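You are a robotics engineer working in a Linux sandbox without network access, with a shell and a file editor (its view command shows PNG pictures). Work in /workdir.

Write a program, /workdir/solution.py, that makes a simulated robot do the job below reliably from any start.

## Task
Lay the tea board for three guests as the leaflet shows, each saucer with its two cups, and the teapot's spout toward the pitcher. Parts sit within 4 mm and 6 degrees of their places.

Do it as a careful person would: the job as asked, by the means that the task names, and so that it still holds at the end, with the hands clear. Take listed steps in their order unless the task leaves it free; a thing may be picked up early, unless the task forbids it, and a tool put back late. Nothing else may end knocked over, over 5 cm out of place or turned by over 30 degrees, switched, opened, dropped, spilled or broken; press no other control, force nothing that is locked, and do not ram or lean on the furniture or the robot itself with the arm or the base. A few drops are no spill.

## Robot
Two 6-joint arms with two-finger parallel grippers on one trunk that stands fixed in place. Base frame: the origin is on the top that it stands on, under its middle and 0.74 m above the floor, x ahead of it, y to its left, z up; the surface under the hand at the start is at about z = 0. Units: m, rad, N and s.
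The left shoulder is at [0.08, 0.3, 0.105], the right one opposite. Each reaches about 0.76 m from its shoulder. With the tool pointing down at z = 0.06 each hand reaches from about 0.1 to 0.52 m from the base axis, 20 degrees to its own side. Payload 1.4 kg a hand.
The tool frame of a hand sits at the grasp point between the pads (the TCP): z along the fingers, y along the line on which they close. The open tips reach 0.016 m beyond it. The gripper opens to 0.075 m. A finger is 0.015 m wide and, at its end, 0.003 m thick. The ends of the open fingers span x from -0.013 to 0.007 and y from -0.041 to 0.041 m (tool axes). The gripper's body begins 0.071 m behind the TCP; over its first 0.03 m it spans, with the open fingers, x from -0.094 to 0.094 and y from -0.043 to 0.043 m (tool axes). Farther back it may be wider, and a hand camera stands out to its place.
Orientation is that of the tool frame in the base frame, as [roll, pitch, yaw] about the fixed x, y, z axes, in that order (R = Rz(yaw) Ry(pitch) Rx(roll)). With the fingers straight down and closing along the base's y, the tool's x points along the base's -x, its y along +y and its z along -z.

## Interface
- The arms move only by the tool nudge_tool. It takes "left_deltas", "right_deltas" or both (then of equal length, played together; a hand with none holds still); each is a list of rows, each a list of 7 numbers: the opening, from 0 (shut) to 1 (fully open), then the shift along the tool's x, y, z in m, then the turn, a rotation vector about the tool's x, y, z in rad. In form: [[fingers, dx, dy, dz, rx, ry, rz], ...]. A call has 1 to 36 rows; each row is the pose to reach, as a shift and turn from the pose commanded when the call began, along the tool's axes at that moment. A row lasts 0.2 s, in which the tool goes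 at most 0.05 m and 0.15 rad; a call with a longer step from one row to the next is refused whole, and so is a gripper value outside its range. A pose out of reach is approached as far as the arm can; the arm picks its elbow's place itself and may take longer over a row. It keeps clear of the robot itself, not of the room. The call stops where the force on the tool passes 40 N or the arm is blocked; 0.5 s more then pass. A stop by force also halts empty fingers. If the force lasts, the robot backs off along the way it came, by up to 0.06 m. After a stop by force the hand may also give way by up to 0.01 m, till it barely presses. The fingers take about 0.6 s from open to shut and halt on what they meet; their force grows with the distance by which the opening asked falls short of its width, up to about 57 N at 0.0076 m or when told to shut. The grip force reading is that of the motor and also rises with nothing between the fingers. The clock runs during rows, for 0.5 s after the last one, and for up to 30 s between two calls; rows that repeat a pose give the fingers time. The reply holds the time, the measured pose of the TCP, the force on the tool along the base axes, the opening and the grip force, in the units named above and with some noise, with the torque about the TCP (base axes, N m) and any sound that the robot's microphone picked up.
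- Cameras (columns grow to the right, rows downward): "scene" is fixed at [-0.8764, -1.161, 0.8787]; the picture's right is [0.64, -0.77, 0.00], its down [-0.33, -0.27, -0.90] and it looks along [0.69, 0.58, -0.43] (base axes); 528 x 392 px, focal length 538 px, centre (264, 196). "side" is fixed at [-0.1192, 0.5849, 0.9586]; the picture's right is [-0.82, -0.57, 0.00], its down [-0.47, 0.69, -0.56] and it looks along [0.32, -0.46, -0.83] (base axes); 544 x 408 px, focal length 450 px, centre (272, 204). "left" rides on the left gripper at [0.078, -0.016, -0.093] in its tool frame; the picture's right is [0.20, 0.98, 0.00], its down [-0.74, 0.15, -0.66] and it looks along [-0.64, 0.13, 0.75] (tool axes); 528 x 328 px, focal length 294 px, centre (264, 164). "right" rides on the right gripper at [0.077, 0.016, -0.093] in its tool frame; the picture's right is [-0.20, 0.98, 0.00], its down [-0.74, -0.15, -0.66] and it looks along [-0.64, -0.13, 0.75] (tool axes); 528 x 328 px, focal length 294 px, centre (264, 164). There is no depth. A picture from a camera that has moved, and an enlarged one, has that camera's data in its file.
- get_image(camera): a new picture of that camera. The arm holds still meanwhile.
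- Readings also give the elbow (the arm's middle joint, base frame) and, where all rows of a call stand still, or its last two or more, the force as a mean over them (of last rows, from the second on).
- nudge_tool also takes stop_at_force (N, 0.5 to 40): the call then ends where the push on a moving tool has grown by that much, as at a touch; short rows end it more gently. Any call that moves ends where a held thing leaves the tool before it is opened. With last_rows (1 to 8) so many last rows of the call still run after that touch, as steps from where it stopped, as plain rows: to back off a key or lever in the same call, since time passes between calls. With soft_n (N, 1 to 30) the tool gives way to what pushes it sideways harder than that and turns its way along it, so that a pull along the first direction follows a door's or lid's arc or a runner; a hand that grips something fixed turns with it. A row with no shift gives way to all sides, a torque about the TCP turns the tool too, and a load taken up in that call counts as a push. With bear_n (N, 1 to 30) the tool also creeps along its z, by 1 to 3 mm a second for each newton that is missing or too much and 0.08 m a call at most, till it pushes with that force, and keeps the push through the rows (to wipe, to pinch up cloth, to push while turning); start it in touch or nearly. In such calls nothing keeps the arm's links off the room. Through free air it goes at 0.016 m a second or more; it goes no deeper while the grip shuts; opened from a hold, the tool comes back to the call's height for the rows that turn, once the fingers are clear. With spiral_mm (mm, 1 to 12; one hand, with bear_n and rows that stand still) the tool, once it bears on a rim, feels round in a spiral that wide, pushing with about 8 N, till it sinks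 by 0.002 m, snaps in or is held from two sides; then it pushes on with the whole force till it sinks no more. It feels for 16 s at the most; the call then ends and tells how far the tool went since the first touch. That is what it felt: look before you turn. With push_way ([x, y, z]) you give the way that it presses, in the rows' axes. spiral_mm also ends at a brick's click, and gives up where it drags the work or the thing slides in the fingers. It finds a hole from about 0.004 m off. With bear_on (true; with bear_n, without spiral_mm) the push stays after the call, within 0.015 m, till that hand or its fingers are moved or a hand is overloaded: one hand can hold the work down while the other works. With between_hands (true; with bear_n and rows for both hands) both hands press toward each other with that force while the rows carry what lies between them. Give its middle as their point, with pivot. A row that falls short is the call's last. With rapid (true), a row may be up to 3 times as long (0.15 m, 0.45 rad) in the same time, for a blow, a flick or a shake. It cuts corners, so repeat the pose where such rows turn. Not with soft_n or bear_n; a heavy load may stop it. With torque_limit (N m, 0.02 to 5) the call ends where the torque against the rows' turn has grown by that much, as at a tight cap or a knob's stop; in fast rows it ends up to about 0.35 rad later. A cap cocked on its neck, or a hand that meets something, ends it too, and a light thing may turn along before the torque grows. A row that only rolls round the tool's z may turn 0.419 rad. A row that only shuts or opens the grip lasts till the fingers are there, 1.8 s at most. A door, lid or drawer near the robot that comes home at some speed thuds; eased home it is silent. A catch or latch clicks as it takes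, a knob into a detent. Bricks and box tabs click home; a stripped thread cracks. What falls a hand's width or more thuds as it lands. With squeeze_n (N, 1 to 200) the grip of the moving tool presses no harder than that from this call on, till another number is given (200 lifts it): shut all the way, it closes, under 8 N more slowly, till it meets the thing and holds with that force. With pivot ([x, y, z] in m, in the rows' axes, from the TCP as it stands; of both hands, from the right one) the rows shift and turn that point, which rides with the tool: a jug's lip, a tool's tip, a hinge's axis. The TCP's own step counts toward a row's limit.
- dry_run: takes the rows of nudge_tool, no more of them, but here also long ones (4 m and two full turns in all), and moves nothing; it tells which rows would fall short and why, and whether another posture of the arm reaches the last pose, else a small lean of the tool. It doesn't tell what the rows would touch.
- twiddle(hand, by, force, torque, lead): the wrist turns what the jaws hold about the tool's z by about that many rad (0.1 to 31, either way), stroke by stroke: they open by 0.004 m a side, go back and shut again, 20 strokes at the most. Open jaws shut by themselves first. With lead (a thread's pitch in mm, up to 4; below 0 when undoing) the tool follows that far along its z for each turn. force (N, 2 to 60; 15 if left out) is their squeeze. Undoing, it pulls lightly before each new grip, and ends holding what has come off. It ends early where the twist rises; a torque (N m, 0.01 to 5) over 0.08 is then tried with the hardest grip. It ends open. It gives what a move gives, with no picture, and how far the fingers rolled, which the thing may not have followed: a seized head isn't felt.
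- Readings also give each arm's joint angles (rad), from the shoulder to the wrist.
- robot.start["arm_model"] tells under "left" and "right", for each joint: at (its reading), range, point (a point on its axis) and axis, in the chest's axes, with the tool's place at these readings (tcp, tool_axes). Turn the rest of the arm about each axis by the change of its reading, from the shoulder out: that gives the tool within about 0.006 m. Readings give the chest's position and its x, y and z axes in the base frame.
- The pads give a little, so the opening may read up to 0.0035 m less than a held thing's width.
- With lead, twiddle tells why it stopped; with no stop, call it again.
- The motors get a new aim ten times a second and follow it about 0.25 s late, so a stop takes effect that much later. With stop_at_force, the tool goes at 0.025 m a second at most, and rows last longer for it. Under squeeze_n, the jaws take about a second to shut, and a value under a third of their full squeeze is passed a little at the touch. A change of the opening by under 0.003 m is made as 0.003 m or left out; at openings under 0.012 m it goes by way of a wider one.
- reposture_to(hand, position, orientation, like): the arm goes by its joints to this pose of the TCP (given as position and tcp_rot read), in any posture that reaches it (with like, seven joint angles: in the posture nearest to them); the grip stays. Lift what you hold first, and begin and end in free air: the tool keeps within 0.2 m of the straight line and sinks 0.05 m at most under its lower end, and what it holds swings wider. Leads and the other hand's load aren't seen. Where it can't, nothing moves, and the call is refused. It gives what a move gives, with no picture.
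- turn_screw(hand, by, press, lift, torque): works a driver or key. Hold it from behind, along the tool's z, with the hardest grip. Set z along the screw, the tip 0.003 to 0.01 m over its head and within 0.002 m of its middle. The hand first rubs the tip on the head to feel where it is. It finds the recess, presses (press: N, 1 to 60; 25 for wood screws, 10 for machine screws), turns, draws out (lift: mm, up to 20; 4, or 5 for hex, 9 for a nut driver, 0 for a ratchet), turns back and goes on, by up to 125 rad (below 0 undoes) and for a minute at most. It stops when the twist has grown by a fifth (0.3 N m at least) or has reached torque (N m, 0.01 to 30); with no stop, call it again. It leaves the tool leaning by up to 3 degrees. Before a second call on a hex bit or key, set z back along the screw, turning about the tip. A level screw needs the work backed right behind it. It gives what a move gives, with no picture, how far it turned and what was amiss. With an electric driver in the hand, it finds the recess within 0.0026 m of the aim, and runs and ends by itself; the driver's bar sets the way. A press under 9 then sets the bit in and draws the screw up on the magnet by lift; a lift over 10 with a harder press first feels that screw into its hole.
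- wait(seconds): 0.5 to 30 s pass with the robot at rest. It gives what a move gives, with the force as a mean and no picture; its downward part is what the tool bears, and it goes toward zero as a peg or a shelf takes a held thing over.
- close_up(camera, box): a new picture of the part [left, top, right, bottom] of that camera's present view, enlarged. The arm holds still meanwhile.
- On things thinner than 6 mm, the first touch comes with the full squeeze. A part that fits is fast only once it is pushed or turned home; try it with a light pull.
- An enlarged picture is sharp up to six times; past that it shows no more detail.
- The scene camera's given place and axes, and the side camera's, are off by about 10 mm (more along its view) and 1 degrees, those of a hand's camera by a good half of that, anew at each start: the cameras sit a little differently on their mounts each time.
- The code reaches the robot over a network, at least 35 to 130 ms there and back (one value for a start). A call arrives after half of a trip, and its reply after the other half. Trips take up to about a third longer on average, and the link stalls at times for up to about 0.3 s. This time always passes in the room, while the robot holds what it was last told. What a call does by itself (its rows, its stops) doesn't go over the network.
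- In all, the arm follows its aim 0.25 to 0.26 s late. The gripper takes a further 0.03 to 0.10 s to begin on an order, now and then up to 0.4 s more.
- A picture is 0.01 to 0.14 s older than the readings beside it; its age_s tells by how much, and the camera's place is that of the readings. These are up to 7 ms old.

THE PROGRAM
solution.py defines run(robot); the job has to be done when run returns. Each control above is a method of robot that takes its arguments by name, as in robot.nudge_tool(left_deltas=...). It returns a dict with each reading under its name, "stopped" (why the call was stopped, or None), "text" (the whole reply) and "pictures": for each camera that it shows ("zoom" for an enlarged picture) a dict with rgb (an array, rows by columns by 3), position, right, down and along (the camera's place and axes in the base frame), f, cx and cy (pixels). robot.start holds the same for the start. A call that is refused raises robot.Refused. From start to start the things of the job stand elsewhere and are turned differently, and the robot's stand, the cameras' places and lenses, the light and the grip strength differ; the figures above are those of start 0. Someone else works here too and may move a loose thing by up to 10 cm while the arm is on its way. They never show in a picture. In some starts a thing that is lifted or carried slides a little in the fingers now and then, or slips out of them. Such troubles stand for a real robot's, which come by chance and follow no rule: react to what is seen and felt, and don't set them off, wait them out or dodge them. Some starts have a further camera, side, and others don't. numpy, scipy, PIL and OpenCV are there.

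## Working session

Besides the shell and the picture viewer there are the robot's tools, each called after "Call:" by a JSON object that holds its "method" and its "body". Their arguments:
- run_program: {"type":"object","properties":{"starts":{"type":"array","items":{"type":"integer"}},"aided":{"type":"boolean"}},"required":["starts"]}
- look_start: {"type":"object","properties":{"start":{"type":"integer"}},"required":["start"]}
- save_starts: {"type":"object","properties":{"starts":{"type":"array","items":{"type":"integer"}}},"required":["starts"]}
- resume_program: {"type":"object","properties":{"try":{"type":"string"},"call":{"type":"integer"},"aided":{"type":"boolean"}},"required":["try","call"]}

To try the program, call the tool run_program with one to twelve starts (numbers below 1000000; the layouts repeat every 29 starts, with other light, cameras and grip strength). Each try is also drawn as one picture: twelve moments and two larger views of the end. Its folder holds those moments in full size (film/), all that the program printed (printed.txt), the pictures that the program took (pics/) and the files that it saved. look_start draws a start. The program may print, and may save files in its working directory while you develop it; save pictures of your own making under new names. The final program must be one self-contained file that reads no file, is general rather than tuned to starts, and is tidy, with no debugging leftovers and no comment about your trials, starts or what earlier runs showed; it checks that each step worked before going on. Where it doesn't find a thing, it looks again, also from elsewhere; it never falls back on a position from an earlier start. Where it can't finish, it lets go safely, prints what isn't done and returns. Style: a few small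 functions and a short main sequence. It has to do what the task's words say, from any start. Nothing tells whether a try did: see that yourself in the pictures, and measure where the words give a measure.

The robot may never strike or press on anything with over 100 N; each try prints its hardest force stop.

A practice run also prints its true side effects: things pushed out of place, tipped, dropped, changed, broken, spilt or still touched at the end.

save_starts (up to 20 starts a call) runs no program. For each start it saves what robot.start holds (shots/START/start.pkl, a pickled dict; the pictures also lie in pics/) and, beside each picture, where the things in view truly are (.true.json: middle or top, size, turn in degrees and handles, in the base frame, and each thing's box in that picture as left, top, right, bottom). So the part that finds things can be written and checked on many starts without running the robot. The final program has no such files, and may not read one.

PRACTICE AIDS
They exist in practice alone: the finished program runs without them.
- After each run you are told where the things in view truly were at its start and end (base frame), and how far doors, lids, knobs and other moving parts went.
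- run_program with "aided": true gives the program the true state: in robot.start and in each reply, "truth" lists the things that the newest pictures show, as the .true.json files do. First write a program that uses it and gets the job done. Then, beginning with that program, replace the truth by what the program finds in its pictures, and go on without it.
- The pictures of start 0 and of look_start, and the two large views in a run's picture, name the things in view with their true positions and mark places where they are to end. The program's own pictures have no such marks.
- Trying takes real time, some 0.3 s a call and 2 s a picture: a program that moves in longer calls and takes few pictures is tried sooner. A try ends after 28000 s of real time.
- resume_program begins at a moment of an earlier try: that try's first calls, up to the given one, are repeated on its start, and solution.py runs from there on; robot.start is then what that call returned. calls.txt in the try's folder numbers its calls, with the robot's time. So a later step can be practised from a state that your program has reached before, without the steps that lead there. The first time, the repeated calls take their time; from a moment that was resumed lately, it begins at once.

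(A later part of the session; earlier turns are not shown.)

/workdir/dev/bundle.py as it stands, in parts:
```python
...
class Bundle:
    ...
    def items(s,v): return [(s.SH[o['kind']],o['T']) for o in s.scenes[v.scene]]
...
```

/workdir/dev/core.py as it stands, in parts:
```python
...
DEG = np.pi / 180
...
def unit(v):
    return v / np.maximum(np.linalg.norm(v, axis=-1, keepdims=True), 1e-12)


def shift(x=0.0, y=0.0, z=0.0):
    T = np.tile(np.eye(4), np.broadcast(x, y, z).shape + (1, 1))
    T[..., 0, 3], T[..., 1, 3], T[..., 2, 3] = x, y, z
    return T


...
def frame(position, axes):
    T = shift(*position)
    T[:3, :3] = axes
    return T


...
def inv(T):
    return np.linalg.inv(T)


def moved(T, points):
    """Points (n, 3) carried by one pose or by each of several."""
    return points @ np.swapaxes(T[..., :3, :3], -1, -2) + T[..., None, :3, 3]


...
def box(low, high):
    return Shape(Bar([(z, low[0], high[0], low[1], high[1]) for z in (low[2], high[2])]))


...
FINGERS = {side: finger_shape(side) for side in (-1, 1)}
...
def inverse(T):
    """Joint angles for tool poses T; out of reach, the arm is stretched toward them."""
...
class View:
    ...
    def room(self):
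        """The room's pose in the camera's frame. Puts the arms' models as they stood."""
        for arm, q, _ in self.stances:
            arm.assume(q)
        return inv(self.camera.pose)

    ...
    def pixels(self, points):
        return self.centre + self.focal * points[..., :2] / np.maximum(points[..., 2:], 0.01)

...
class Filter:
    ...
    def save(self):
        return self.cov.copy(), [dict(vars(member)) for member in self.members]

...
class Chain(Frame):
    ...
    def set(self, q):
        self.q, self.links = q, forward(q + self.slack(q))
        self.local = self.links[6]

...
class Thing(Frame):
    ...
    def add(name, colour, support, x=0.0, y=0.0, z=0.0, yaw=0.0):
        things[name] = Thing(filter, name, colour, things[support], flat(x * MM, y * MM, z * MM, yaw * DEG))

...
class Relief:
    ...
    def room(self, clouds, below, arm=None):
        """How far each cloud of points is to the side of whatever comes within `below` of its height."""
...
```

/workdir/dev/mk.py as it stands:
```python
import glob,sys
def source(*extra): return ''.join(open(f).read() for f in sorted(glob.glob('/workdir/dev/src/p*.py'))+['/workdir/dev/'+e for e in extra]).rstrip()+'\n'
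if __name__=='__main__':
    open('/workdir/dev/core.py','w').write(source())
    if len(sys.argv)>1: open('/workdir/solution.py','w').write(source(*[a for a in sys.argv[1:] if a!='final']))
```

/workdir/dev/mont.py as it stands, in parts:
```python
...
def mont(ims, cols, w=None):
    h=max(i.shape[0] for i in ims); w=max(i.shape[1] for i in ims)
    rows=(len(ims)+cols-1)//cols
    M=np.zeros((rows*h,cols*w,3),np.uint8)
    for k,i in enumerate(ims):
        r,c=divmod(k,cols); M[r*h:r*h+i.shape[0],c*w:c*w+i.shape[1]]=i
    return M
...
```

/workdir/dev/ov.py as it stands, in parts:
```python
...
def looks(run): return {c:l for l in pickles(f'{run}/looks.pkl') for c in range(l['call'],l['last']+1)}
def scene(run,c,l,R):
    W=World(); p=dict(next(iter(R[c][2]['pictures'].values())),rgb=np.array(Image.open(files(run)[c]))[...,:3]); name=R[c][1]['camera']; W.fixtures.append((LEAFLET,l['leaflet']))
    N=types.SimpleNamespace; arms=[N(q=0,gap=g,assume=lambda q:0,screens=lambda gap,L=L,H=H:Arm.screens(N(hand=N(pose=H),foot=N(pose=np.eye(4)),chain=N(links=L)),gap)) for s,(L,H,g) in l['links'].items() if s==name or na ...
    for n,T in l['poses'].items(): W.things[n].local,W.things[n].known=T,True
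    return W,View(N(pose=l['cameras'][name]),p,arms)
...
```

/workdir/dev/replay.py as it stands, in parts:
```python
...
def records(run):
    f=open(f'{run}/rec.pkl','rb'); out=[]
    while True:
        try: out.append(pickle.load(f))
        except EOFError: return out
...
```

```bash
cd /workdir/dev; cat replay.py; cat d3.py; cat d4.py; cat probe_self2.py | head -60
```

```text
"""Replays a run with its own solution.py (or with core.py + hooks if 'new'), dumping the looks."""
import sys,os,pickle,importlib.util,numpy as np
from PIL import Image
class Done(BaseException): pass
def records(run):
    f=open(f'{run}/rec.pkl','rb'); out=[]
    while True:
        try: out.append(pickle.load(f))
        except EOFError: return out
import functools,glob
@functools.cache
def files(run):
    F=sorted((f for f in glob.glob(f'{run}/pics/*.png') if '/000_' not in f),key=lambda f:int(os.path.basename(f).split('_')[0]))
    return dict(zip([k for k,r in enumerate(records(run)) if r[0] in('get_image','close_up')],F))
def with_pics(run,k,r):
    for c,p in r.get('pictures',{}).items(): p['rgb']=np.array(Image.open(files(run)[k] if k else f'{run}/pics/000_{c}.png'))[...,:3]
    return r
class Stub:
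    Refused=Done
    def __init__(s,run,last=None): s.run,s.R,s.k=run,records(run)[:last],0; s.start=with_pics(run,0,s.R[0][2])
    def __getattr__(s,name):
        def call(**kw):
            s.k+=1
            if s.k>=len(s.R) or s.R[s.k][0]!=name: print('replay ends at',s.k,name); raise Done
            r=s.R[s.k][2]; return with_pics(s.run,s.k,dict(r,pictures={c:dict(p) for c,p in r.get('pictures',{}).items()}))
        return call
def module(path):
    spec=importlib.util.spec_from_file_location('sol',path); m=importlib.util.module_from_spec(spec); sys.modules['sol']=m; spec.loader.exec_module(m); return m
if __name__=='__main__':
    run=os.path.abspath(sys.argv[1]); m=module(run+'/solution.py'); stub=Stub(run); f=open(run+'/looks.pkl','wb'); look=m.Job.look
    def dumped(job,arm,*a,**k):
        out=look(job,arm,*a,**k); pickle.dump(dict(call=stub.k,side=arm.side,q=arm.q,gap=arm.gap,mount=arm.camera.local,camera=arm.camera.pose,hue=arm.table_hue,load=arm.load and arm.load.name,poses={t.name:t.pose for t in job.world.known()},seen={t.name:v for t,v in out[1].items()}),f); return out
    m.Job.look=dumped; m.note=lambda *a:None
    try: m.plain_run(stub)
    except Done: pass
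from dd import *
def note(tag,*a):
    if tag=='fallen': t=a[0]; L.append(((a[3]-.4)*a[4],a[3],np.linalg.norm(t.middle-c)*1e3,np.arccos(t.pose[2,2].clip(-1,1))/DEG,a[1]))
core.note=note; ims=[]
for k in map(int,sys.argv[2:] or range(1,29)):
    job,t,V,F,tr=sample(k); W=job.world; c=np.array(tr['centre']); t0=time.time(); L=[]
    P=sorted(W.patches(t,V),key=lambda p:np.linalg.norm(p-c))
    if not P: print(k,'none'); continue
    W.find_fallen(t,V,P[0]); L.sort(reverse=True)
    print(k,t.name,tr['tilt'],t.known,((P[0]-c)*1e3).round(),*[f'{m:.0f}({f:.2f}):{d:.0f}mm,{a:.0f}' for m,f,d,a,v in L[:5]],f'{time.time()-t0:.0f}s',flush=True)
    for v in V[:2]:
        im,M=crop(v,c,180,0.07); T=v.room@t.pose
        if t.known:
            for u in v.pixels(moved(T,v.edges(t.shape,T,W.screens(v,t))[0]))@M[:,:2].T+M[:,2]: cv2.circle(im,(int(u[0]*16),int(u[1]*16)),12,(255,0,255),-1,cv2.LINE_AA,4)
        cv2.putText(im,str(k),(3,16),0,.6,(0,0,255),2); ims.append(im)
Image.fromarray(mont(ims,7)).save(sys.argv[1])
from dd import *
def note(tag,*a):
    if tag=='fallen': L.append(round((a[3]-.4)*a[4]))
core.note=note; L=[]
def tilt(T): return round(np.arccos(-T[2,2].clip(-1,1))/DEG)
for k in map(int,sys.argv[1:]):
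    job,t,V,F,tr=sample(k); W=job.world; c=np.array(tr['centre']); P=sorted(W.patches(t,V),key=lambda p:np.linalg.norm(p-c)); false=[]; s=W.filter.save()
    for p in P[1:]: L=[]; W.find_fallen(t,V,p); false.append(max(L)); W.filter.load(s)
    if not P: print(k,'no patch'); continue
    W.find_fallen(t,V,P[0]); t0=time.time(); out=[]
    for _ in range(3):
        if not t.toppled:
            m=plan_move(W,job.arms,t); out.append(f'move {m.cost:.1f}'); break
        try: m=plan_righting(W,job.arms,t)
        except Failed: out.append('FAIL'); break
        a=tilt(t.pose@m.pick); t.local=m.spot; out.append(f'{m.arm.side[0]} w{m.kind.width:.0f} c{m.cost:.1f} {a}>{tilt(m.spot@m.grip)} up{np.arccos(t.up[2].clip(-1,1))/DEG:.0f} {(m.spot[:2,3]*1e3).round()};')
        if t.kind.stick: break
    print(k,t.name,'false',false,*out,f'{time.time()-t0:.0f}s',flush=True)


def run(robot):
    import pickle
    job = Job(robot); out = []
    for arm in job.arms[::-1]:
        for p in SCAN: arm.follow(mirrored(arm, p))
    arm = job.arms[0]; arm.opening = 1.0
    arm.follow(np.array([0, -0.2, -0.2, 1.4, 0, 0]), np.array([0, 0.3, 0, 1.3, 0, 0]))
    rng = np.random.default_rng(1)
    while len(out) < 300:
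        az, z, tilt, turn, lean = rng.uniform(-100, 100), rng.choice([0.015, 0.03, 0.05, 0.08, 0.12, 0.17, 0.22]), rng.uniform(-45, 50), rng.uniform(-120, 120), 0
        H = spin(Z_AXIS, az * 0.6 * DEG) @ shift(np.linspace(0.27, 0.06, 27), 0, z) @ spin(Z_AXIS, (turn - az * 0.6 - 70) * DEG) @ spin(Y_AXIS, np.pi - tilt * DEG)
        q = inverse(inv(arm.base) @ H); ok = leeway(q) > 0.01
        n = len(ok) if ok.all() else ok.argmin()
        if n < 8: continue
        lead = arm.base @ forward(np.linspace(arm.q, q[0], 10)[1:-1])[:, 6]
        poses = np.vstack([lead, H[:n]])
        try: r = robot.dry_run(left_deltas=[[1.0, *step_of(inv(arm.reading) @ T)] for T in poses])
        except robot.Refused as e: print(e); r = dict(text="refused")
        out.append((poses, r["text"], arm.camera.local))
    pickle.dump(out, open("self.pkl", "wb"))


def note(*a): pass
```

```bash
cd /workdir/dev; export OMP_NUM_THREADS=1 OPENBLAS_NUM_THREADS=1; python mk.py; cat > z1.py <<'EOF'
import glob; from core import *; from replay import records
np.set_printoptions(precision=0,suppress=True,linewidth=190)
out=[]
for run in sorted(glob.glob('/workdir/runs/02[6-9]*')+glob.glob('/workdir/runs/03*')):
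    try: R=records(run)
    except Exception: continue
    last=-9
    for k,(n,kw,r) in enumerate(R):
        if n=='nudge_tool' and 'robot\'s body' in r['text']:
            s='left' if 'left_deltas' in kw else 'right'; T=frame(r[s+'_position'],Rotation.from_euler('xyz',r[s+'_tcp_rot']).as_matrix()); sg=1 if s=='left' else -1
            q=inverse(inv(shift(.06,.3*sg))@T); out.append((run,k,s,T))
            if k>last+3: print(run[-12:],k,s,T[:3,3]*1e3,'z',T[:3,2]*100,'x',T[:3,0]*100,'palm',(T@[0,0,-.09,1])[:3]*1e3,'q',q/DEG, r['text'].split('short by')[1][:22])
            last=k
EOF
python z1.py; ls -la selfb.pkl; ls ../runs | head -70 | tr '\n' ' '; find ../runs -name "self.pkl"
```

```text
s/030_start0 273 right [ 212. -460.   88.] z [ 58. -46. -68.] x [-55.  39. -74.] palm [ 159. -419.  149.] q [-52. -48.  61.  30.  10. -11.]  0.009 m and 0.035 rad
30_start1029 298 right [-18. -28. 288.] z [  1.  50. -87.] x [-82. -49. -29.] palm [-19. -72. 366.] q [102. -10. -11.  82.  -6.  65.]  0.023 m and 0.052 rad
30_start1029 331 right [-119.  130.  258.] z [  2.  51. -86.] x [-82. -49. -30.] palm [-120.   84.  335.] q [112.  31. -53.  84. -12.  74.]  0.004 m and 0.0 rad)

30_start1029 336 left [-109. -125.  265.] z [  6. -51. -86.] x [-82.  47. -33.] palm [-114.  -79.  342.] q [-112.   31.  -55.   86.   14.  -74.]  0.043 m and 0.052 rad
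30_start1029 397 left [ -76. -159.  217.] z [ 30. -48. -82.] x [-75.  41. -52.] palm [-104. -115.  291.] q [-111.   37.  -55.   85.   27.  -73.]  0.006 m and 0.0 rad)

30_start1032 150 right [ 148. -274.   91.] z [-34.  28. -90.] x [-92.   7.  38.] palm [ 179. -300.  171.] q [ -7. -10.  41.  82.  14.  -3.]  0.003 m and 0.175 rad
s/030_start6 693 right [140. 243.  69.] z [-45.  54. -72.] x [ 56. -46. -69.] palm [181. 195. 133.] q [ 75.  44. -28.  44.  35. -54.]  0.012 m and 0.0 rad)

s/030_start6 701 right [136. 247.  56.] z [-54.  40. -74.] x [-67.  31.  67.] palm [185. 211. 123.] q [ 67.  56. -36.  57.  41. 100.]  0.004 m and 0.0 rad)

s/030_start6 709 right [133. 232.  75.] z [-20.  80. -56.] x [ 20. -53. -83.] palm [151. 160. 126.] q [ 77.  27.   8.   2.  22. -20.]  0.014 m and 0.0 rad)

s/030_start6 718 right [137. 251.  50.] z [-65.  46. -60.] x [ 57. -23. -79.] palm [196. 210. 105.] q [ 72.  54. -39.  54.  50. -72.]  0.004 m and 0.0 rad)

-rw-r--r-- 1 agent agent 2022998 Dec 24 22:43 selfb.pkl
003_start4 004_start0 005_start0 006_start0 006_start1 006_start2 006_start3 007_start2 008_start0 009_start0 009_start13 010_start13 011_start0 011_start3 012_start1 012_start10 012_start11 012_start12 012_start13 012_start2 012_start4 012_start5 012_start7 012_start9 013_start14 013_start15 013_start16 013_start17 013_start18 013_start19 013_start20 013_start21 013_start22 013_start23 013_start6 013_start8 014_start24 014_start25 014_start26 014_start27 014_start28 015_start0 015_start6 015_start9 016_start0 016_start6 016_start9 017_start0 018_start1 018_start2 019_start1 019_start13 020_start0 021_start1 021_start2 022_start1 022_start2 023_start2 024_start2 025_start2 026_start11 026_start3 026_start5 026_start7 027_start3 028_start3 028_start7 029_start4 029_start9 030_start0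 ../runs/025_start2/self.pkl
../runs/024_start2/self.pkl
```

```bash
cd /workdir/dev; export OMP_NUM_THREADS=1 OPENBLAS_NUM_THREADS=1; sed -n '/^\[28[0-9] /,/^\[296 /p' ../runs/030_start10/log.txt | sed 's/  */ /g' | cut -c1-260 | head -30; grep -ho '![a-z]*:[0-9/]*=[0-9/-]*' ../runs/030_*/log.txt | awk -F'[:=]' '{split($2,a,"/"); s=0; for(i in a) s+=a[i]; if (s>60) print}' | tr '\n' ' '; python ov.py 030_start10 287 287r
```

```text
[280 348s] down [ 0.4 0.2 -0.3 0.3 -0.5 0.8] F [3.5 1.5 3. ] gap 28.7
 see board:191/1062/876=86/92/95 teapot:130/192/82=87/89/81 pan:26/101/79=72/98/92 grate:220/418/325=78/74/77 block:301/295/242=92/95/89 infuser:30/62/0=90/80/- lid:30/30/0=92/95/-
[285 351s] PLACED block [ 0.1 -0. -0.4 -0. 0.1 0.6]
[285 351s] PLAN scoop 3.0 left tilt -25 65 at [528.8 336.3 5.7] 
 see !board:342=48
[287 358s] TROUBLE scoop the board is not where it was
[287 358s] SEARCH board
[289 362s] find board 0.62 False False [378.1 298.3 0.8]
[289 362s] FOUND board [378.3 298.6 12.6] 0 table truth None
[289 362s] PLAN scoop 3.5 left tilt -20 -20 at [528.8 336.3 5.7] ('spot', array([218.3, 203. ]))
 see board:376=87 teapot:47=81 scoop:166=99 pan:87=94 grate:294=83 block:47=98
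 see board:329=85 scoop:225=85 pan:51=92 grate:165=82
[296 378s] grasp [-1.1 0. -0.5 0.3 0. -0.1]
!board:342=48 !ws:465=18 !block:302=40 
```

View /workdir/dev/a.png

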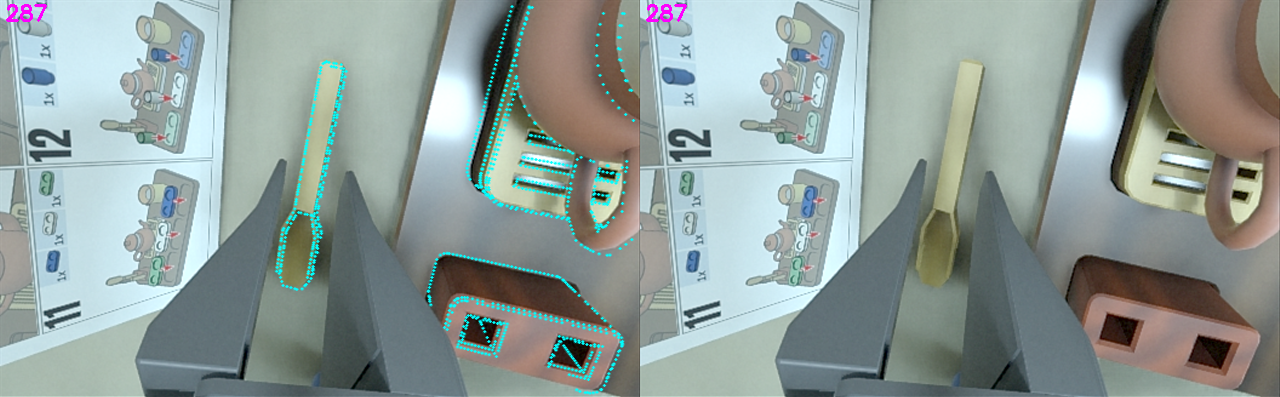

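```bash
cd /workdir/dev; export OMP_NUM_THREADS=1 OPENBLAS_NUM_THREADS=1; python ov.py 030_start1028 620 622 624; cp a.png a1.png; python ov.py 030_start1032 315 317 319; cp a.png a2.png; python - <<'EOF'
from PIL import Image
a,b=Image.open('a1.png'),Image.open('a2.png'); c=Image.new('RGB',(1280,a.height+b.height)); c.paste(a,(0,0)); c.paste(b,(0,a.height)); c.resize((960,int(c.height*.75))).save('a.png')
EOF
```

```text
(no output)
```

View /workdir/dev/a.png

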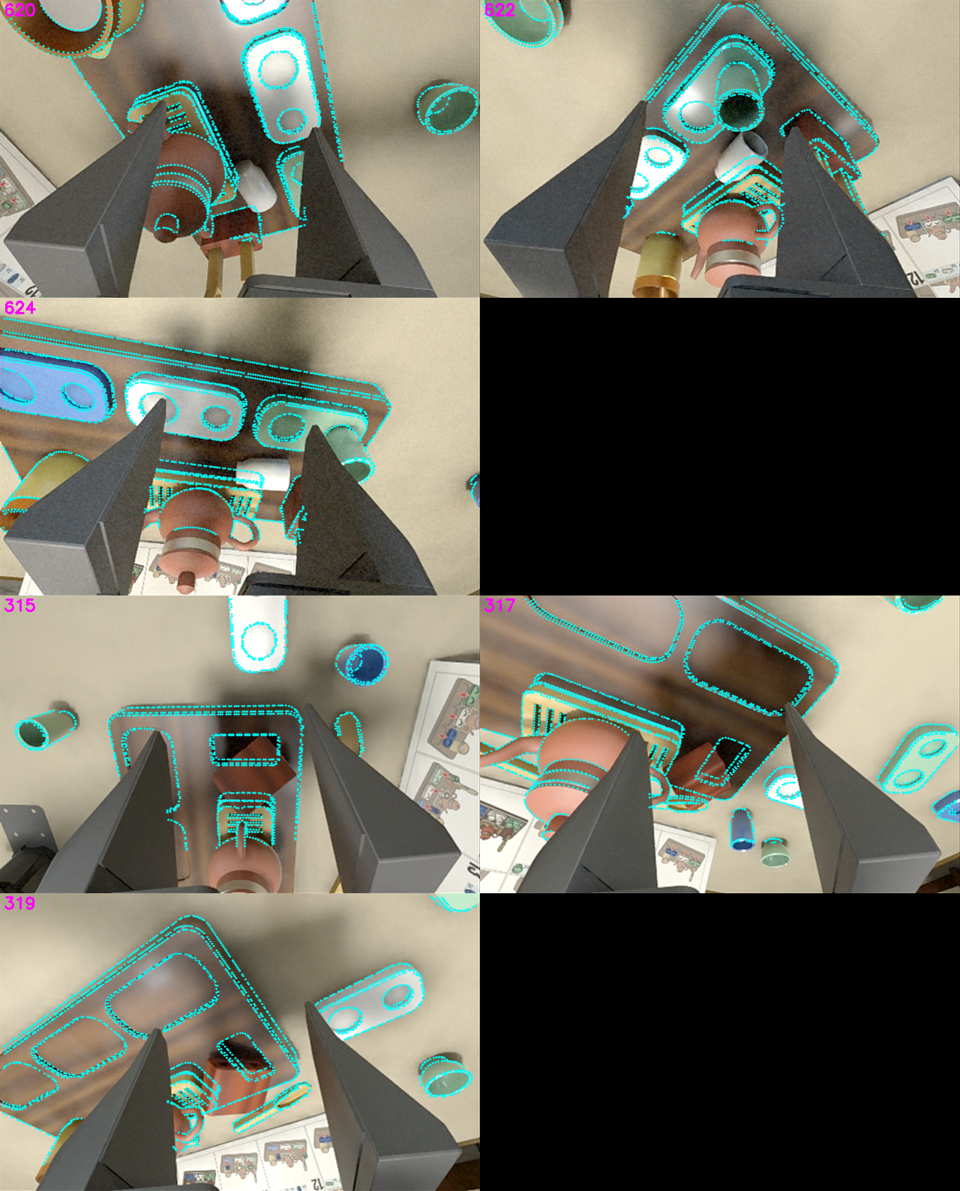

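```bash
cd /workdir/dev; export OMP_NUM_THREADS=1 OPENBLAS_NUM_THREADS=1; sed -n '/^\[41[0-9] /,/^\[440 /p' ../runs/030_start1028/log.txt | sed 's/  */ /g' | cut -c1-260 | tail -22; cat tr.py; sed -n '/^\[10[0-9] /,/^\[120 /p' ../runs/030_start12/log.txt | sed 's/  */ /g' | cut -c1-260 | tail -12
```

```text
[674 1078s] fallen white aroma cup 0 0.47 75 [369.7 290.4 28.1] 97
[674 1078s] fallen white aroma cup 1 0.53 186 [374.9 291.9 40.2] 97
[674 1078s] fallen white aroma cup 1 0.73 203 [375.3 289.1 40.5] 92
[674 1078s] fallen white aroma cup 1 0.49 184 [378.4 289.4 39.3] 99
[674 1078s] fallen white aroma cup 2 0.71 197 [375. 288.7 40.6] 87
[674 1078s] fallen white aroma cup 2 0.59 168 [373.2 289.8 42.4] 106
[674 1078s] FOUND white aroma cup [375.3 289.1 40.5] 92 fallen truth ([0.371, 0.28, 0.041], 89)
[674 1078s] RIGHT white aroma cup 92 [375.3 289.1 40.5] 8.5 left w31 22 > 22 up 92 [255.3 -43. ]
 see board:257=89 teapot:39=82 scoop:222=88 grate:25=92 infuser:25=83 wac:102=89
 see board:240=88 teapot:46=91 scoop:150=87 grate:24=70 gs:279=82 wac:120=86
[680 1091s] grasp [ 0.2 -0.9 -1.3 -0.2 -0.1 -0.1]
 see wac:118=69
 see wac:108=94
[690 1108s] ASIDE white aroma cup 
[690 1108s] RIGHT white aroma cup 89 [264.9 -65.5 17.4] 1.3 right w31 29 > 60 up 0 [ 518. -147.2]
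 see wac:96=89
 see wac:107=85
[698 1129s] grasp [1. 1.2 0.4 0.2 0.1 0.1]
 see wac:95=75<W2.5:62[ 0.6 -1.5 1.2 -3.8 -5. 0.2]>
 see wac:117=88
[707 1145s] ASIDE white aroma cup 
[708 1151s] END real 1924 cpu 274 rss 263
"""tr.py run first last word...: calls with the truth of things"""
from replay import *
np.set_printoptions(precision=1,suppress=True,linewidth=200)
R=records('/workdir/runs/'+sys.argv[1])
for k in range(int(sys.argv[2]),int(sys.argv[3])+1):
    n,kw,r=R[k]; T=[t for t in r.get('truth',[]) if any(w in t['name'] for w in sys.argv[4:])]; s=''
    for h in('left','right'):
        if h+'_deltas' in kw: s=f"{len(kw[h+'_deltas'])} {np.array(kw[h+'_deltas'][-1])*[1,1e3,1e3,1e3,57,57,57]} p{np.array(r[h+'_position'])*1e3} F{np.array(r[h+'_ft_force'])} g{r[h+'_finger_gap']*1e3:.1f}"
    print(k,s or n,*[f"{t['name'].split()[-1]}{[round(c*1e3) for c in t['centre']]} y{t['yaw']:.0f} t{t['tilt']} z{[round(c*1e3) for c in t['foot_top_z']]}" for t in T] if n=='get_image' else '')
[625 825s] lower [-0.3 0.2 8. 0.2 -0.1 -0.1] F [ 3.1 -0.2 1.2] gap 45.0
[627 830s] circle 2.2 [ 1.1 -0.9 0.5] [ 0.3 -0.8 0.2 -0.4 0. -0.2] F [ 1.2 -0.3 0.7]
 see board:94/537/491=87/95/87 bs:59/185/254=94/93/88 pitcher:36/86/67=86/95/87 strainer:0/160/87=-/88/96 wtc:0/62/170=-/92/93 btc:0/121/77=-/77/93 bac:182/56/177=69/77/83
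[631 831s] down [-0.4 -1. 0.4 -0.4 -0.1 -0.3] F [1.3 1.6 6.1] gap 45.0
 see board:98/536/498=79/93/87 bs:45/201/249=94/95/89 pitcher:40/86/64=97/95/80 strainer:89/166/68=90/83/86 wtc:0/96/168=-/90/95 btc:88/165/121=96/84/91 bac:169/124/177=65/84/81
[636 836s] PLACED blue tasting cup [ 0.8 -0.3 0.2 0.2 -0. -0.4]
 see board:775=90 pan:45=95 grate:172=87 teapot:108=89 infuser:23=65 pitcher:67=89 strainer:79=89 block:93=85 scoop:34=79 brush:86=79 gs:219=94 ws:205=84 bs:78=72 gac:148=74 wac:144=69 bac:36=73 gtc:186=92 wtc:137=94
 see board:415=93 grate:151=88 teapot:85=93 lid:33=91 pitcher:48=96 strainer:126=96 gs:85=88 ws:139=84 bs:103=90 wac:146=70 bac:44=62 gtc:81=95 wtc:144=95 btc:136=85
 see board:456=89 pan:36=88 grate:138=81<W2.5:75[ 1. -0.7 -1.2 0.6 -1.4 0.3]> teapot:24=76 pitcher:64=93 strainer:168=97 ws:102=80 bs:149=87 bac:77=75 wtc:117=85 btc:137=93
 see board:680=92 pan:38=95 grate:203=86 teapot:36=92 pitcher:43=99 strainer:76=88 gs:61=91 ws:125=79 bs:188=78 wac:58=77 bac:131=71 gtc:43=94 wtc:67=97 btc:176=89
[645 860s] INSPECT pan:+.++ grate:++++ teapot:++++ infuser:+... lid:.+.. pitcher:++++ strainer:++++ block:+... scoop:+... brush:+... gs:++.+ ws:++++ bs:++++ gac:+... wac:++.+ bac:++++ gtc:++.+ wtc:++++ btc:.+++
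[646 864s] END real 1633 cpu 199 rss 262
```

```bash
cd /workdir/dev; export OMP_NUM_THREADS=1 OPENBLAS_NUM_THREADS=1; cat > rg.sh <<'EOF'
#!/bin/bash
# rg.sh run first last [width]: log lines between two calls
awk -v a=$2 -v b=$3 '/^\[/{c=substr($1,2)+0} c>=a && c<=b' /workdir/runs/$1/log.txt | sed 's/  */ /g' | cut -c1-${4:-200}
EOF
chmod +x rg.sh; ./rg.sh 030_start1028 422 438; python tr.py 030_start1028 424 433 brush; echo; ./rg.sh 030_start12 103 118;  python tr.py 030_start12 105 113 teapot
```

```text
[424 666s] ASIDE brush 
[424 666s] PLAN brush 1.8 left tilt -30 60 at [183.4 161.2 6.1] 
 see board:465=99 brush:166=98 gtc:118=95
 see board:290=98 brush:176=97 gtc:113=95
[431 675s] STOP stopped in row 2 (left hand): the force on the tool passed its limit at 42 N (the readings are from after the stop); the commanded pose is now the measured one | ["left joints allow a 
[431 675s] grasp [ 1.2 0. 6.5 -0.4 -0.4 -0.2]
[432 677s] TROUBLE brush the fingers can't get at the brush
[432 677s] PLAN brush 2.6 left tilt -20 70 at [183.6 161.6 6.1] 
 see board:501=98 brush:149=97 gtc:125=90
 see board:333=95 brush:188=95 gtc:121=91
[437 682s] grasp [ 0.8 -1.1 0.9 0.3 -0. 0.1]
[438 684s] INJECT slide brush [ 0.2 0. -3.8 0. 6.3 0. ]
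 see board:0/206/893=-/90/93 teapot:65/28/178=88/92/83 scoop:98/287/243=93/89/77 grate:0/346/316=-/80/82 brush:111/141/178=90/81/87 block:0/221/221=-/93/90 lid:65/0/121=74/-/89
 see board:0/350/950=-/87/92 teapot:99/25/175=88/94/84 scoop:0/288/247=-/90/78 grate:0/316/326=-/79/84 brush:110/127/173=88/97/90 block:94/210/216=86/94/91 infuser:46/0/85=82/-/91
424 get_image brush[218, 206, 6] y-39 t90 z[0, 12]
425 9 [  0.3 -29.8  -0.8  -3.7  -2.1  49.4  -0.4] p[213.9 197.7  82.2] F[-2.4 -0.2 -1.1] g24.3
426 get_image brush[218, 206, 6] y-39 t90 z[0, 12]
427 3 [  0.3 -14.    0.9  32.8   0.    0.8   0.5] p[207.6 195.5  47.9] F[ 0.1 -0.4  0.6] g24.3
428 get_image brush[218, 206, 6] y-39 t90 z[0, 12]
429 4 [  0.3 -12.3  -2.7  22.7  -0.2  -0.2   0.1] p[209.9 192.9  27.8] F[-1.9  7.4 23.5] g23.8
430 2 [ 0.3 -3.   1.2  6.1  0.4 -0.6 -0.1] p[207.8 192.9  24.1] F[ 1.4  9.7 36.8] g23.8
431 2 [ 0.3 -2.3 -0.4  2.2  0.6 -0.5 -0. ] p[209.9 193.4  27.6] F[-0.1  2.2 19.7] g24.2
432 5 [  0.3  25.   -0.2 -57.3   0.    0.    0. ] p[213.5 196.9  85.7] F[ 0.4 -0.1 -2.6] g24.3
433 3 [  0.3   6.6   1.5   4.7   0.3 -10.4   0.2] p[206.6 193.3  85.3] F[1.8 0.4 0.8] g24.3

[104 161s] PLACED grate [-0.6 0.4 0.3 -0.1 -0.1 -0.3]
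[104 161s] PLAN teapot 1.6 right tilt 40 40 at [ 578.4 -614.2 -0. ] 
 see teapot:241=92
 see teapot:231=93
[111 172s] grasp [ 1.6 -1.1 4. -0.4 -0.4 0.1]
[112 173s] TROUBLE teapot the fingers can't get at the teapot
[112 173s] PLAN teapot 2.0 right tilt 55 55 at [ 577.7 -612.8 0. ] 
 see teapot:227=90
 see teapot:244=85
[117 179s] grasp [ 1.1 -1. 0.1 -0.3 0. 0.3]
 see board:0/956/676=-/94/90 teapot:212/233/139=87/86/87 scoop:0/188/285=-/98/95 pan:0/114/100=-/95/94 grate:28/478/474=91/79/88 brush:119/0/129=96/-/97
 see board:0/948/623=-/94/88 teapot:215/245/139=87/87/87 scoop:0/206/307=-/94/94 pan:0/111/100=-/95/95 grate:42/433/460=84/82/87 brush:95/0/124=96/-/98
105 16 [   0.9 -381.2  177.4 -102.   -13.1  -50.2  -67.9] p[ 540.8 -593.1  115.2] F[ 4.4 -3.2  1.3] g68.1
106 get_image teapot[584, -608, 31] y-84 t0 z[0, 61] infuser[404, -661, 24] y38 t0 z[0, 48]
107 3 [ 0.9 -5.5  1.7 31.1  0.4 -0.8 -0.4] p[ 563.8 -601.8   99.7] F[-3.4  1.6 -0.3] g68.1
108 get_image teapot[584, -608, 31] y-84 t0 z[0, 61] infuser[404, -661, 24] y38 t0 z[0, 48]
109 4 [ 0.9  3.9  1.  25.8 -0.2  0.3  0.3] p[ 578.5 -608.7   78.1] F[-6.6  4.2  0.3] g68.1
110 2 [ 0.9  2.3  1.3 -1.5 -0.1  0.2  0.2] p[ 575.4 -606.1   73.4] F[ 5.  -3.9  0.3] g68.1
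111 2 [ 0.9 -3.7  0.1 -2.5 -0.  -0.4  0. ] p[ 578.1 -607.6   81.8] F[-0.7 -0.5 -0.9] g68.1
112 4 [  0.9   2.   -0.1 -55.2  -0.   -0.    0. ] p[ 542.2 -591.1  118.7] F[ 5.  -2.5  1.5] g68.1
113 8 [  0.9   3.6 -36.5  15.  -32.7 -13.8 -30.8] p[ 533.2 -627.3  107.8] F[-3.7  4.6 -1. ] g68.1
```

```bash
cd /workdir/dev; export OMP_NUM_THREADS=1 OPENBLAS_NUM_THREADS=1; python - <<'EOF'
from ov import *
np.set_printoptions(precision=2,suppress=True,linewidth=200)
run='/workdir/runs/030_start1028'; R=records(run); L=looks(run)
for k in (427,429,430,431,435,437): 
    r=R[k][2]
    if R[k][0]=='nudge_tool': print(k,r['left_ft_force'],r['left_torque'],r['left_position'],r['left_tcp_rot'])
l=L[428]; print(l['hand']); print({n:(T[:3,3]*1e3).round() for n,T in l['poses'].items()})
EOF
python ov.py 030_start1028 426 428 434 436
```

```text
427 [0.1, -0.4, 0.6] [0.04, 0.05, 0.01] [0.2076, 0.1955, 0.0479] [3.136, -0.534, -2.196]
429 [-1.9, 7.4, 23.5] [1.51, -2.11, 0.67] [0.2099, 0.1929, 0.0278] [3.128, -0.541, -2.199]
430 [1.4, 9.7, 36.8] [2.71, -3.17, 0.81] [0.2078, 0.1929, 0.0241] [3.124, -0.538, -2.197]
431 [-0.1, 2.2, 19.7] [1.55, -1.63, 0.19] [0.2099, 0.1934, 0.0276] [-3.138, -0.532, -2.206]
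435 [-0.3, 1.2, 1.5] [-0.04, 0.05, -0.06] [0.207, 0.191, 0.0481] [-3.138, -0.352, -2.199]
437 [-1.0, 0.3, 1.1] [-0.03, 0.03, 0.0] [0.208, 0.1901, 0.0227] [3.138, -0.354, -2.199]
[[-0.53 -0.79 -0.31  0.21]
 [-0.68  0.62 -0.4   0.2 ]
 [ 0.5  -0.   -0.86  0.05]
 [ 0.    0.    0.    1.  ]]
{'board': array([382., 208.,   0.]), 'pan': array([424., 232.,   7.]), 'grate': array([424., 232.,  32.]), 'teapot': array([425., 231.,  45.]), 'infuser': array([425., 230.,  67.]), 'lid': array([425., 229., 108.]), 'pitcher': array([424.,  90.,  20.]), 'strainer': array([425.,  91.,  78.]), 'block': array([422., 348.,  14.]), 'scoop': array([440., 349.,  24.]), 'brush': array([184., 162.,   6.]), 'green saucer': array([365., 480.,   0.]), 'white saucer': array([517., 469.,   0.]), 'blue saucer': array([177., 452.,   0.]), 'green aroma cup': array([583., 616.,  -0.]), 'white aroma cup': array([658., 490.,   0.]), 'blue aroma cup': array([408., 731.,  -0.]), 'green tasting cup': array([178., 278.,   0.]), 'white tasting cup': array([298., 582.,   0.]), 'blue tasting cup': array([374., 576.,  -0.])}
```

View /workdir/dev/a.png

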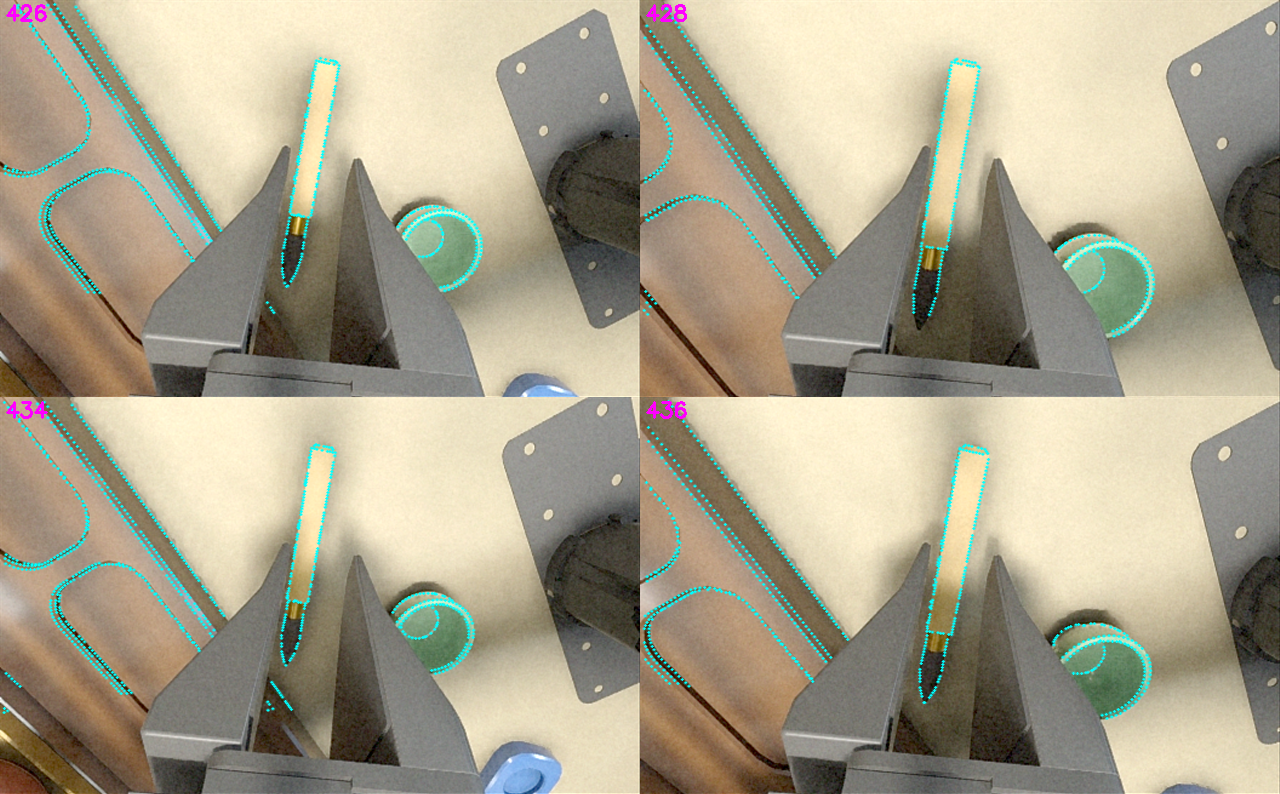

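```bash
cd /workdir/dev; cat probe_env.py; cat ../runs/020_start0/printed.txt | head -60; ls ../runs/020_start0; grep -l "020_start0" *.py
```

```text
def plain_run(robot):
    job = Job(robot); job.survey(); relief = Relief(job.world.solids())
    cases = [(50, 0), (60, 0), (70, 0), (85, 0), (65, 30), (65, -30), (65, 60), (65, -60), (70, 90), (70, -90), (85, 90)]
    for tilt, roll in cases:
        options = []
        for arm in job.arms:
            body = arm.body(0.0)
            for az in np.arange(-100, 101, 4):
                for r in np.arange(0.45, 0.72, 0.02):
                    H = arm.base @ spin(Z_AXIS, az * DEG) @ shift(r) @ spin(Y_AXIS, np.pi - tilt * DEG) @ spin(Z_AXIS, roll * DEG)
                    H = shift(z=-moved(H, body)[:, 2].min()) @ H; P = moved(H, body); low = P[P[:, 2] < 0.05]
                    q = arm.joints(np.stack([shift(z=z) @ H for z in (-0.03, 0.03)]))
                    if leeway(q).min() > 0.03 and np.abs(low[:, 1]).max() < 0.6 and 0.0 < low[:, 0].min() and low[:, 0].max() < 0.66:
                        options.append((-relief.room(arm.cloud(q[0], body).clip([-9, -9, 0.001], 9), 0) + 0.002 * (arm is not job.busy), arm, H))
        if not options: say("none", tilt, roll); continue
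        room, arm, H = min(options, key=lambda o: o[0]); arm.opening = 0.0
        try: job.travel(arm, arm.joints(shift(z=0.025) @ H))
        except Failed as e: say("failed", e); continue
        job.look(arm); arm.glide(shift(z=0.012) @ H); job.look(arm); trace = []
        for z in np.arange(0.008, -0.032, -0.004):
            goal = shift(z=z) @ H; arm.glide(goal); P = moved(arm.pose, arm.body(0.0)); f = DEV["last"][arm.side + "_ft_force"][2]
            trace.append((z * 1e3, P[:, 2].min() * 1e3, f))
            if f - trace[0][2] > 12: break
        k = P[:, 2].argmin(); say("ENV", arm.side, tilt, roll, "room", room, "at", H[:3, 3] * 1e3, "lowest", arm.body(0.0)[k] * 1e3, "tip z", moved(arm.pose, np.array([[0, 0, 0.014]]))[0, 2] * 1e3, "\n", np.array(trace).T)
        if (tilt, roll) == (70, 0): job.robot.get_image(camera="scene")
        arm.glide(shift(z=0.04) @ H)
    job.park()
calls.txt
film
film.png
log.txt
looks.pkl
pics
printed.txt
rec.pkl
solution.py
```

```bash
cd /workdir/dev; grep -v "^ *see" ../runs/020_start0/log.txt | sed 's/  */ /g' | cut -c1-200 | head -70; ls ../runs/020_start0/pics | tail -30 | tr '\n' ' '
```

```text
[51 101s] ENV left 50 0 room -0.018000000000000002 at [563.3 567.6 20.9] lowest [111.2 -2.3 -99.9] tip z 5.032103042099308 
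 [[ 8. 4. 0. -4. -8. -12. -16. ]
 [ 7.5 2.6 -0.3 -3. -4.9 -9.2 -11.3]
 [ 0.6 2. 1.5 2.6 6.7 10.7 17.4]]
[64 119s] ENV left 60 0 room -0.02 at [ 199.1 -128. 46.3] lowest [ 111.6 -2.5 -100.1] tip z 25.49711765407286 
 [[ 8. 4. 0. -4. -8. -12. -16. ]
 [ 7.8 3.5 -0.2 -4.4 -8.9 -12.6 -13.8]
 [ 1.5 2.6 1.7 1.9 1.1 0.8 15.2]]
[76 132s] ENV left 70 0 room -0.02 at [ 138.1 -143.2 70.6] lowest [ 111.5 -2.5 -100. ] tip z 52.33786782314802 
 [[ 8. 4. 0. -4. -8. -12. -16. ]
 [ 7.5 3.8 -0. -3.9 -7.9 -11.8 -12.9]
 [ 1.1 1.1 1.3 1.4 1.7 1.9 26.1]]
[90 145s] ENV left 85 0 room -0.02 at [ 199.1 -128. 102.4] lowest [ 111.5 -2.5 -100. ] tip z 94.33560647241296 
 [[ 8. 4. 0. -4. -8. -12. -16. -20. ]
 [ 7.4 4.1 -0.8 -4. -8. -10.7 -11.4 -12.2]
 [ 2.3 1.8 2.1 1.4 2. 2.3 11.7 22.7]]
[103 158s] ENV left 65 30 room -0.02 at [ 199.1 -128. 57.9] lowest [ 102.7 -43.6 -100.3] tip z 34.5931941236897 
 [[ 8. 4. 0. -4. -8. -12. -16. -20. ]
 [ 7.4 3.2 -0.9 -3.3 -7.4 -11.8 -15.2 -17.7]
 [ 1.1 1.1 1.5 0. 2.5 2.7 1.1 14.1]]
[117 174s] ENV left 65 -30 room -0.02 at [ 228.6 -117.2 44.2] lowest [ 111.7 -2.5 -100.2] tip z 21.304748685665615 
 [[ 8. 4. 0. -4. -8. -12. -16. -20. -24. ]
 [ 8. 4.2 0.6 -2.8 -9.2 -12.2 -16. -16.9 -17.8]
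 [ 3.5 2.5 1.7 3.2 2. 1.7 0.8 8.5 19.3]]
[132 193s] ENV left 65 60 room -0.02 at [475.5 559.7 38.3] lowest [ 102.9 -43.6 -100.6] tip z 12.948891013155672 
 [[ 8. 4. 0. -4. -8. -12. -16. -20. -24. -28. ]
 [ 8.2 4.1 0.2 -4.9 -6.4 -11.6 -17.1 -17.9 -18.6 -19.8]
 [ 1.8 1.5 1.7 1.3 2.1 1.6 1.8 4.8 9.2 18.7]]
[148 216s] ENV right 65 -60 room -0.018000000000000002 at [ 599. -540. 46.] lowest [110.1 45.7 -94.3] tip z 15.995644367344346 
 [[ 8. 4. 0. -4. -8. -12. -16. -20. -24. -28. ]
 [ 8.6 4.1 0.3 -3.9 -7.6 -14.6 -16.3 -19.4 -23.5 -24.5]
 [ 1.5 1.4 1.3 1.2 1.2 1.1 2.1 1.7 1.8 6.7]]
[163 236s] ENV right 70 90 room -0.0075 at [168.9 136.6 27.1] lowest [-94. -50. -58.] tip z 13.626607083946228 
 [[ 8. 4. 0. -4. -8. -12. -16. -20. -24. ]
 [ 8.5 4. -1. -3.7 -7.9 -11.3 -12.5 -13.4 -14. ]
 [ 0. 2.7 2.7 1.7 1.6 0.1 2.1 9.5 12.5]]
[181 266s] ENV left 70 -90 room -0.018000000000000002 at [562.5 523.7 27.1] lowest [-94. 50. -58.] tip z 12.66218749490991 
 [[ 8. 4. 0. -4. -8. -12. -16. -20. -24. -28. ]
 [ 8.8 3.3 0.1 -4.2 -8.7 -11.5 -12.2 -13.7 -14.6 -16.7]
 [ 1.6 1.9 1.5 1.4 1.1 1.5 4.2 5.8 11.4 22. ]]
[198 295s] ENV right 85 90 room -0.0005 at [113.3 207.2 44.8] lowest [-94. -50. -58.] tip z 37.29976345409185 
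 [[ 8. 4. 0. -4. -8. -12. -16. -20. -24. ]
 [ 7.4 5.6 -0.6 -4. -8.6 -8.9 -9.1 -10.7 -12.1]
 [ 1.4 2.2 1.6 2.8 2.4 2.8 5.4 9.2 15.7]]
[201 306s] END real 368 cpu 47
096_left.json 096_left.png 109_left.json 109_left.png 111_left.json 111_left.png 123_left.json 123_left.png 125_left.json 125_left.png 139_left.json 139_left.png 141_left.json 141_left.png 158_right.json 158_right.png 160_right.json 160_right.png 175_right.json 175_right.png 177_right.json 177_right.png 194_left.json 194_left.png 196_left.json 196_left.png 214_right.json 214_right.png 216_right.json 216_right.png 
```

```bash
cd /workdir/dev; export OMP_NUM_THREADS=1 OPENBLAS_NUM_THREADS=1; cat > z2.py <<'EOF'
from ov import *; import glob
cands=[]
for run in sorted(glob.glob('/workdir/runs/030_*')):
    L=looks(run); R=records(run)
    for c,l in L.items():
        if R[c][0]!='close_up' : continue
        name=R[c][1]['camera']; C=l['cameras'][name]; H=l['hand']; p=next(iter(R[c][2]['pictures'].values()))
        d=unit(H[:3,3]-C[:3,3]); P=moved(inv(C)@H,np.array([[-.11,0,-.05],[-.11,0,-.11],[0,0,0.]])); u=np.array([p['cx'],p['cy']])+p['f']*P[:,:2]/P[:,2:]
        cands.append((abs(d@H[:3,1]),run,c,u,p['f']/P[0,2]/1e3))
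cands.sort(key=lambda c:-c[0]); ims=[]; seen=set()
for s,run,c,u,scale in cands:
    if s<0.9: break
    if (run,c//15) in seen: continue
    l=looks(run)[c]; R=records(run); W,v=scene(run,c,l,R)
    if not((u>5).all() and (u<v.size-5).all()): continue
    seen.add((run,c//15)); print(s,run,c,scale,l['gap'])
    g=(v.rgb/max(np.percentile(v.rgb,99),60)).clip(0,1)**0.45*255; k=1.8; cen=u.mean(0); M=np.array([[k,0,240-cen[0]*k],[0,k,240-cen[1]*k]]); im=cv2.warpAffine(g.astype('u1'),M,(480,480),flags=cv2.INTER_CUBIC)
    T=v.room@l['hand']
    def dots(P,col):
        for x in v.pixels(moved(T,P))@M[:,:2].T+M[:,2]: cv2.circle(im,(int(x[0]),int(x[1])),1,col,-1)
    dots(box((-94,-45,-101),(8,45,-68)).creases[0][::2],(255,0,255))
    for side,f in FINGERS.items(): dots(f.creases[0][::2]+[0,side*l['gap']/2,0],(0,255,255))
    ims.append(im)
    if len(ims)==6: break
Image.fromarray(mont(ims,3)).save('a.png')
EOF
python z2.py
```

```text
Traceback (most recent call last):
  File "/workdir/dev/z2.py", line 25, in <module>
    Image.fromarray(mont(ims,3)).save('a.png')
                    ~~~~^^^^^^^
  File "/workdir/dev/mont.py", line 5, in mont
    h=max(i.shape[0] for i in ims); w=max(i.shape[1] for i in ims)
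ValueError: max() iterable argument is empty
```

View /workdir/dev/a.png

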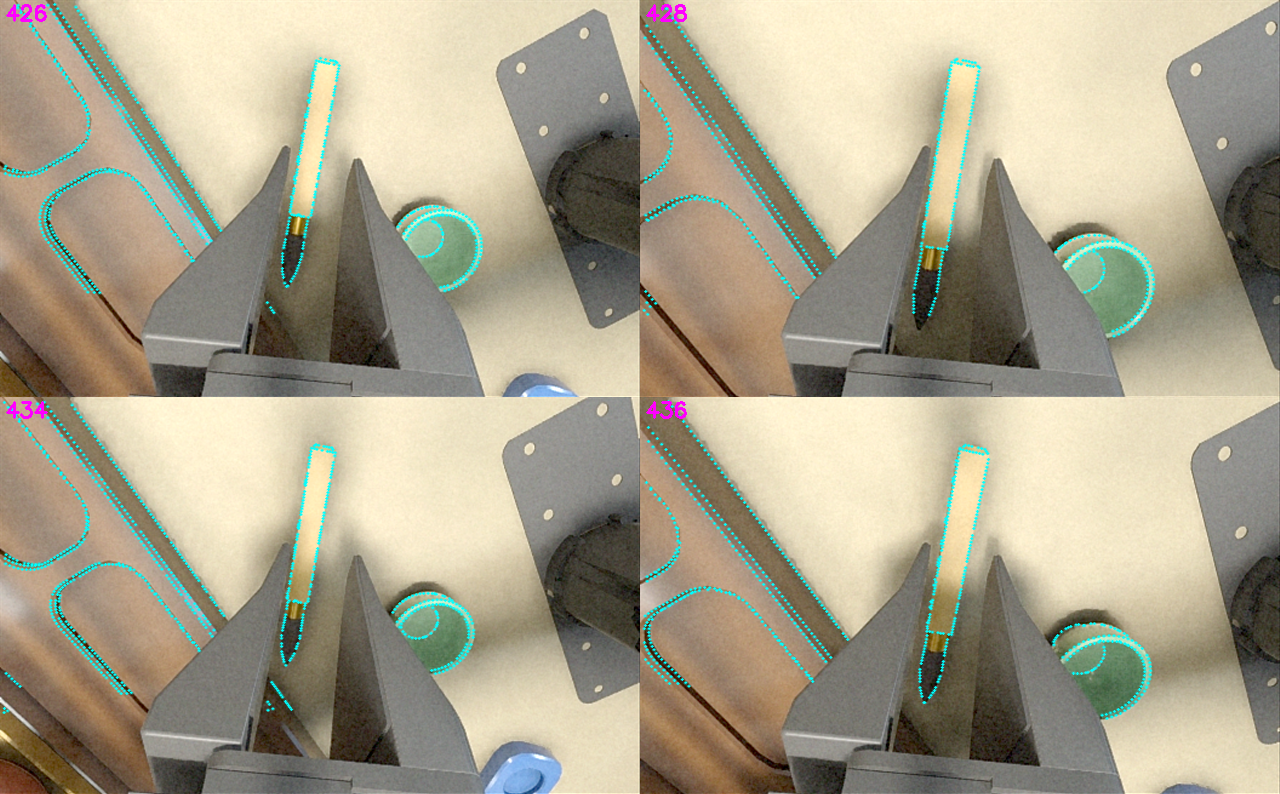

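```bash
cd /workdir/dev; export OMP_NUM_THREADS=1 OPENBLAS_NUM_THREADS=1; sed -i 's/\[\[-.11,0,-.05\],\[-.11,0,-.11\],\[0,0,0.\]\]/[[-.1,0,-.05],[-.095,0,-.08],[0,0,0.]]/; s/if s<0.9: break/if s<0.75: break/; s/if not((u>5).all() and (u<v.size-5).all()): continue/if not((u[:2]>5).all() and (u[:2]<v.size-5).all()): continue/' z2.py; python z2.py
```

```text
0.944685177884373 /workdir/runs/030_start1031 215 1.4032906920740864 0.014
0.9443434210731516 /workdir/runs/030_start1031 255 1.3324162948886713 0.0565
0.9414246040402932 /workdir/runs/030_start1031 228 1.3977279312122894 0.014
0.940159068007627 /workdir/runs/030_start1031 199 1.3946119293617314 0.0504
0.9149863705772469 /workdir/runs/030_start1031 308 1.326101138036206 0.0562
0.9093904385050708 /workdir/runs/030_start1031 320 1.322392320462274 0.0562
```

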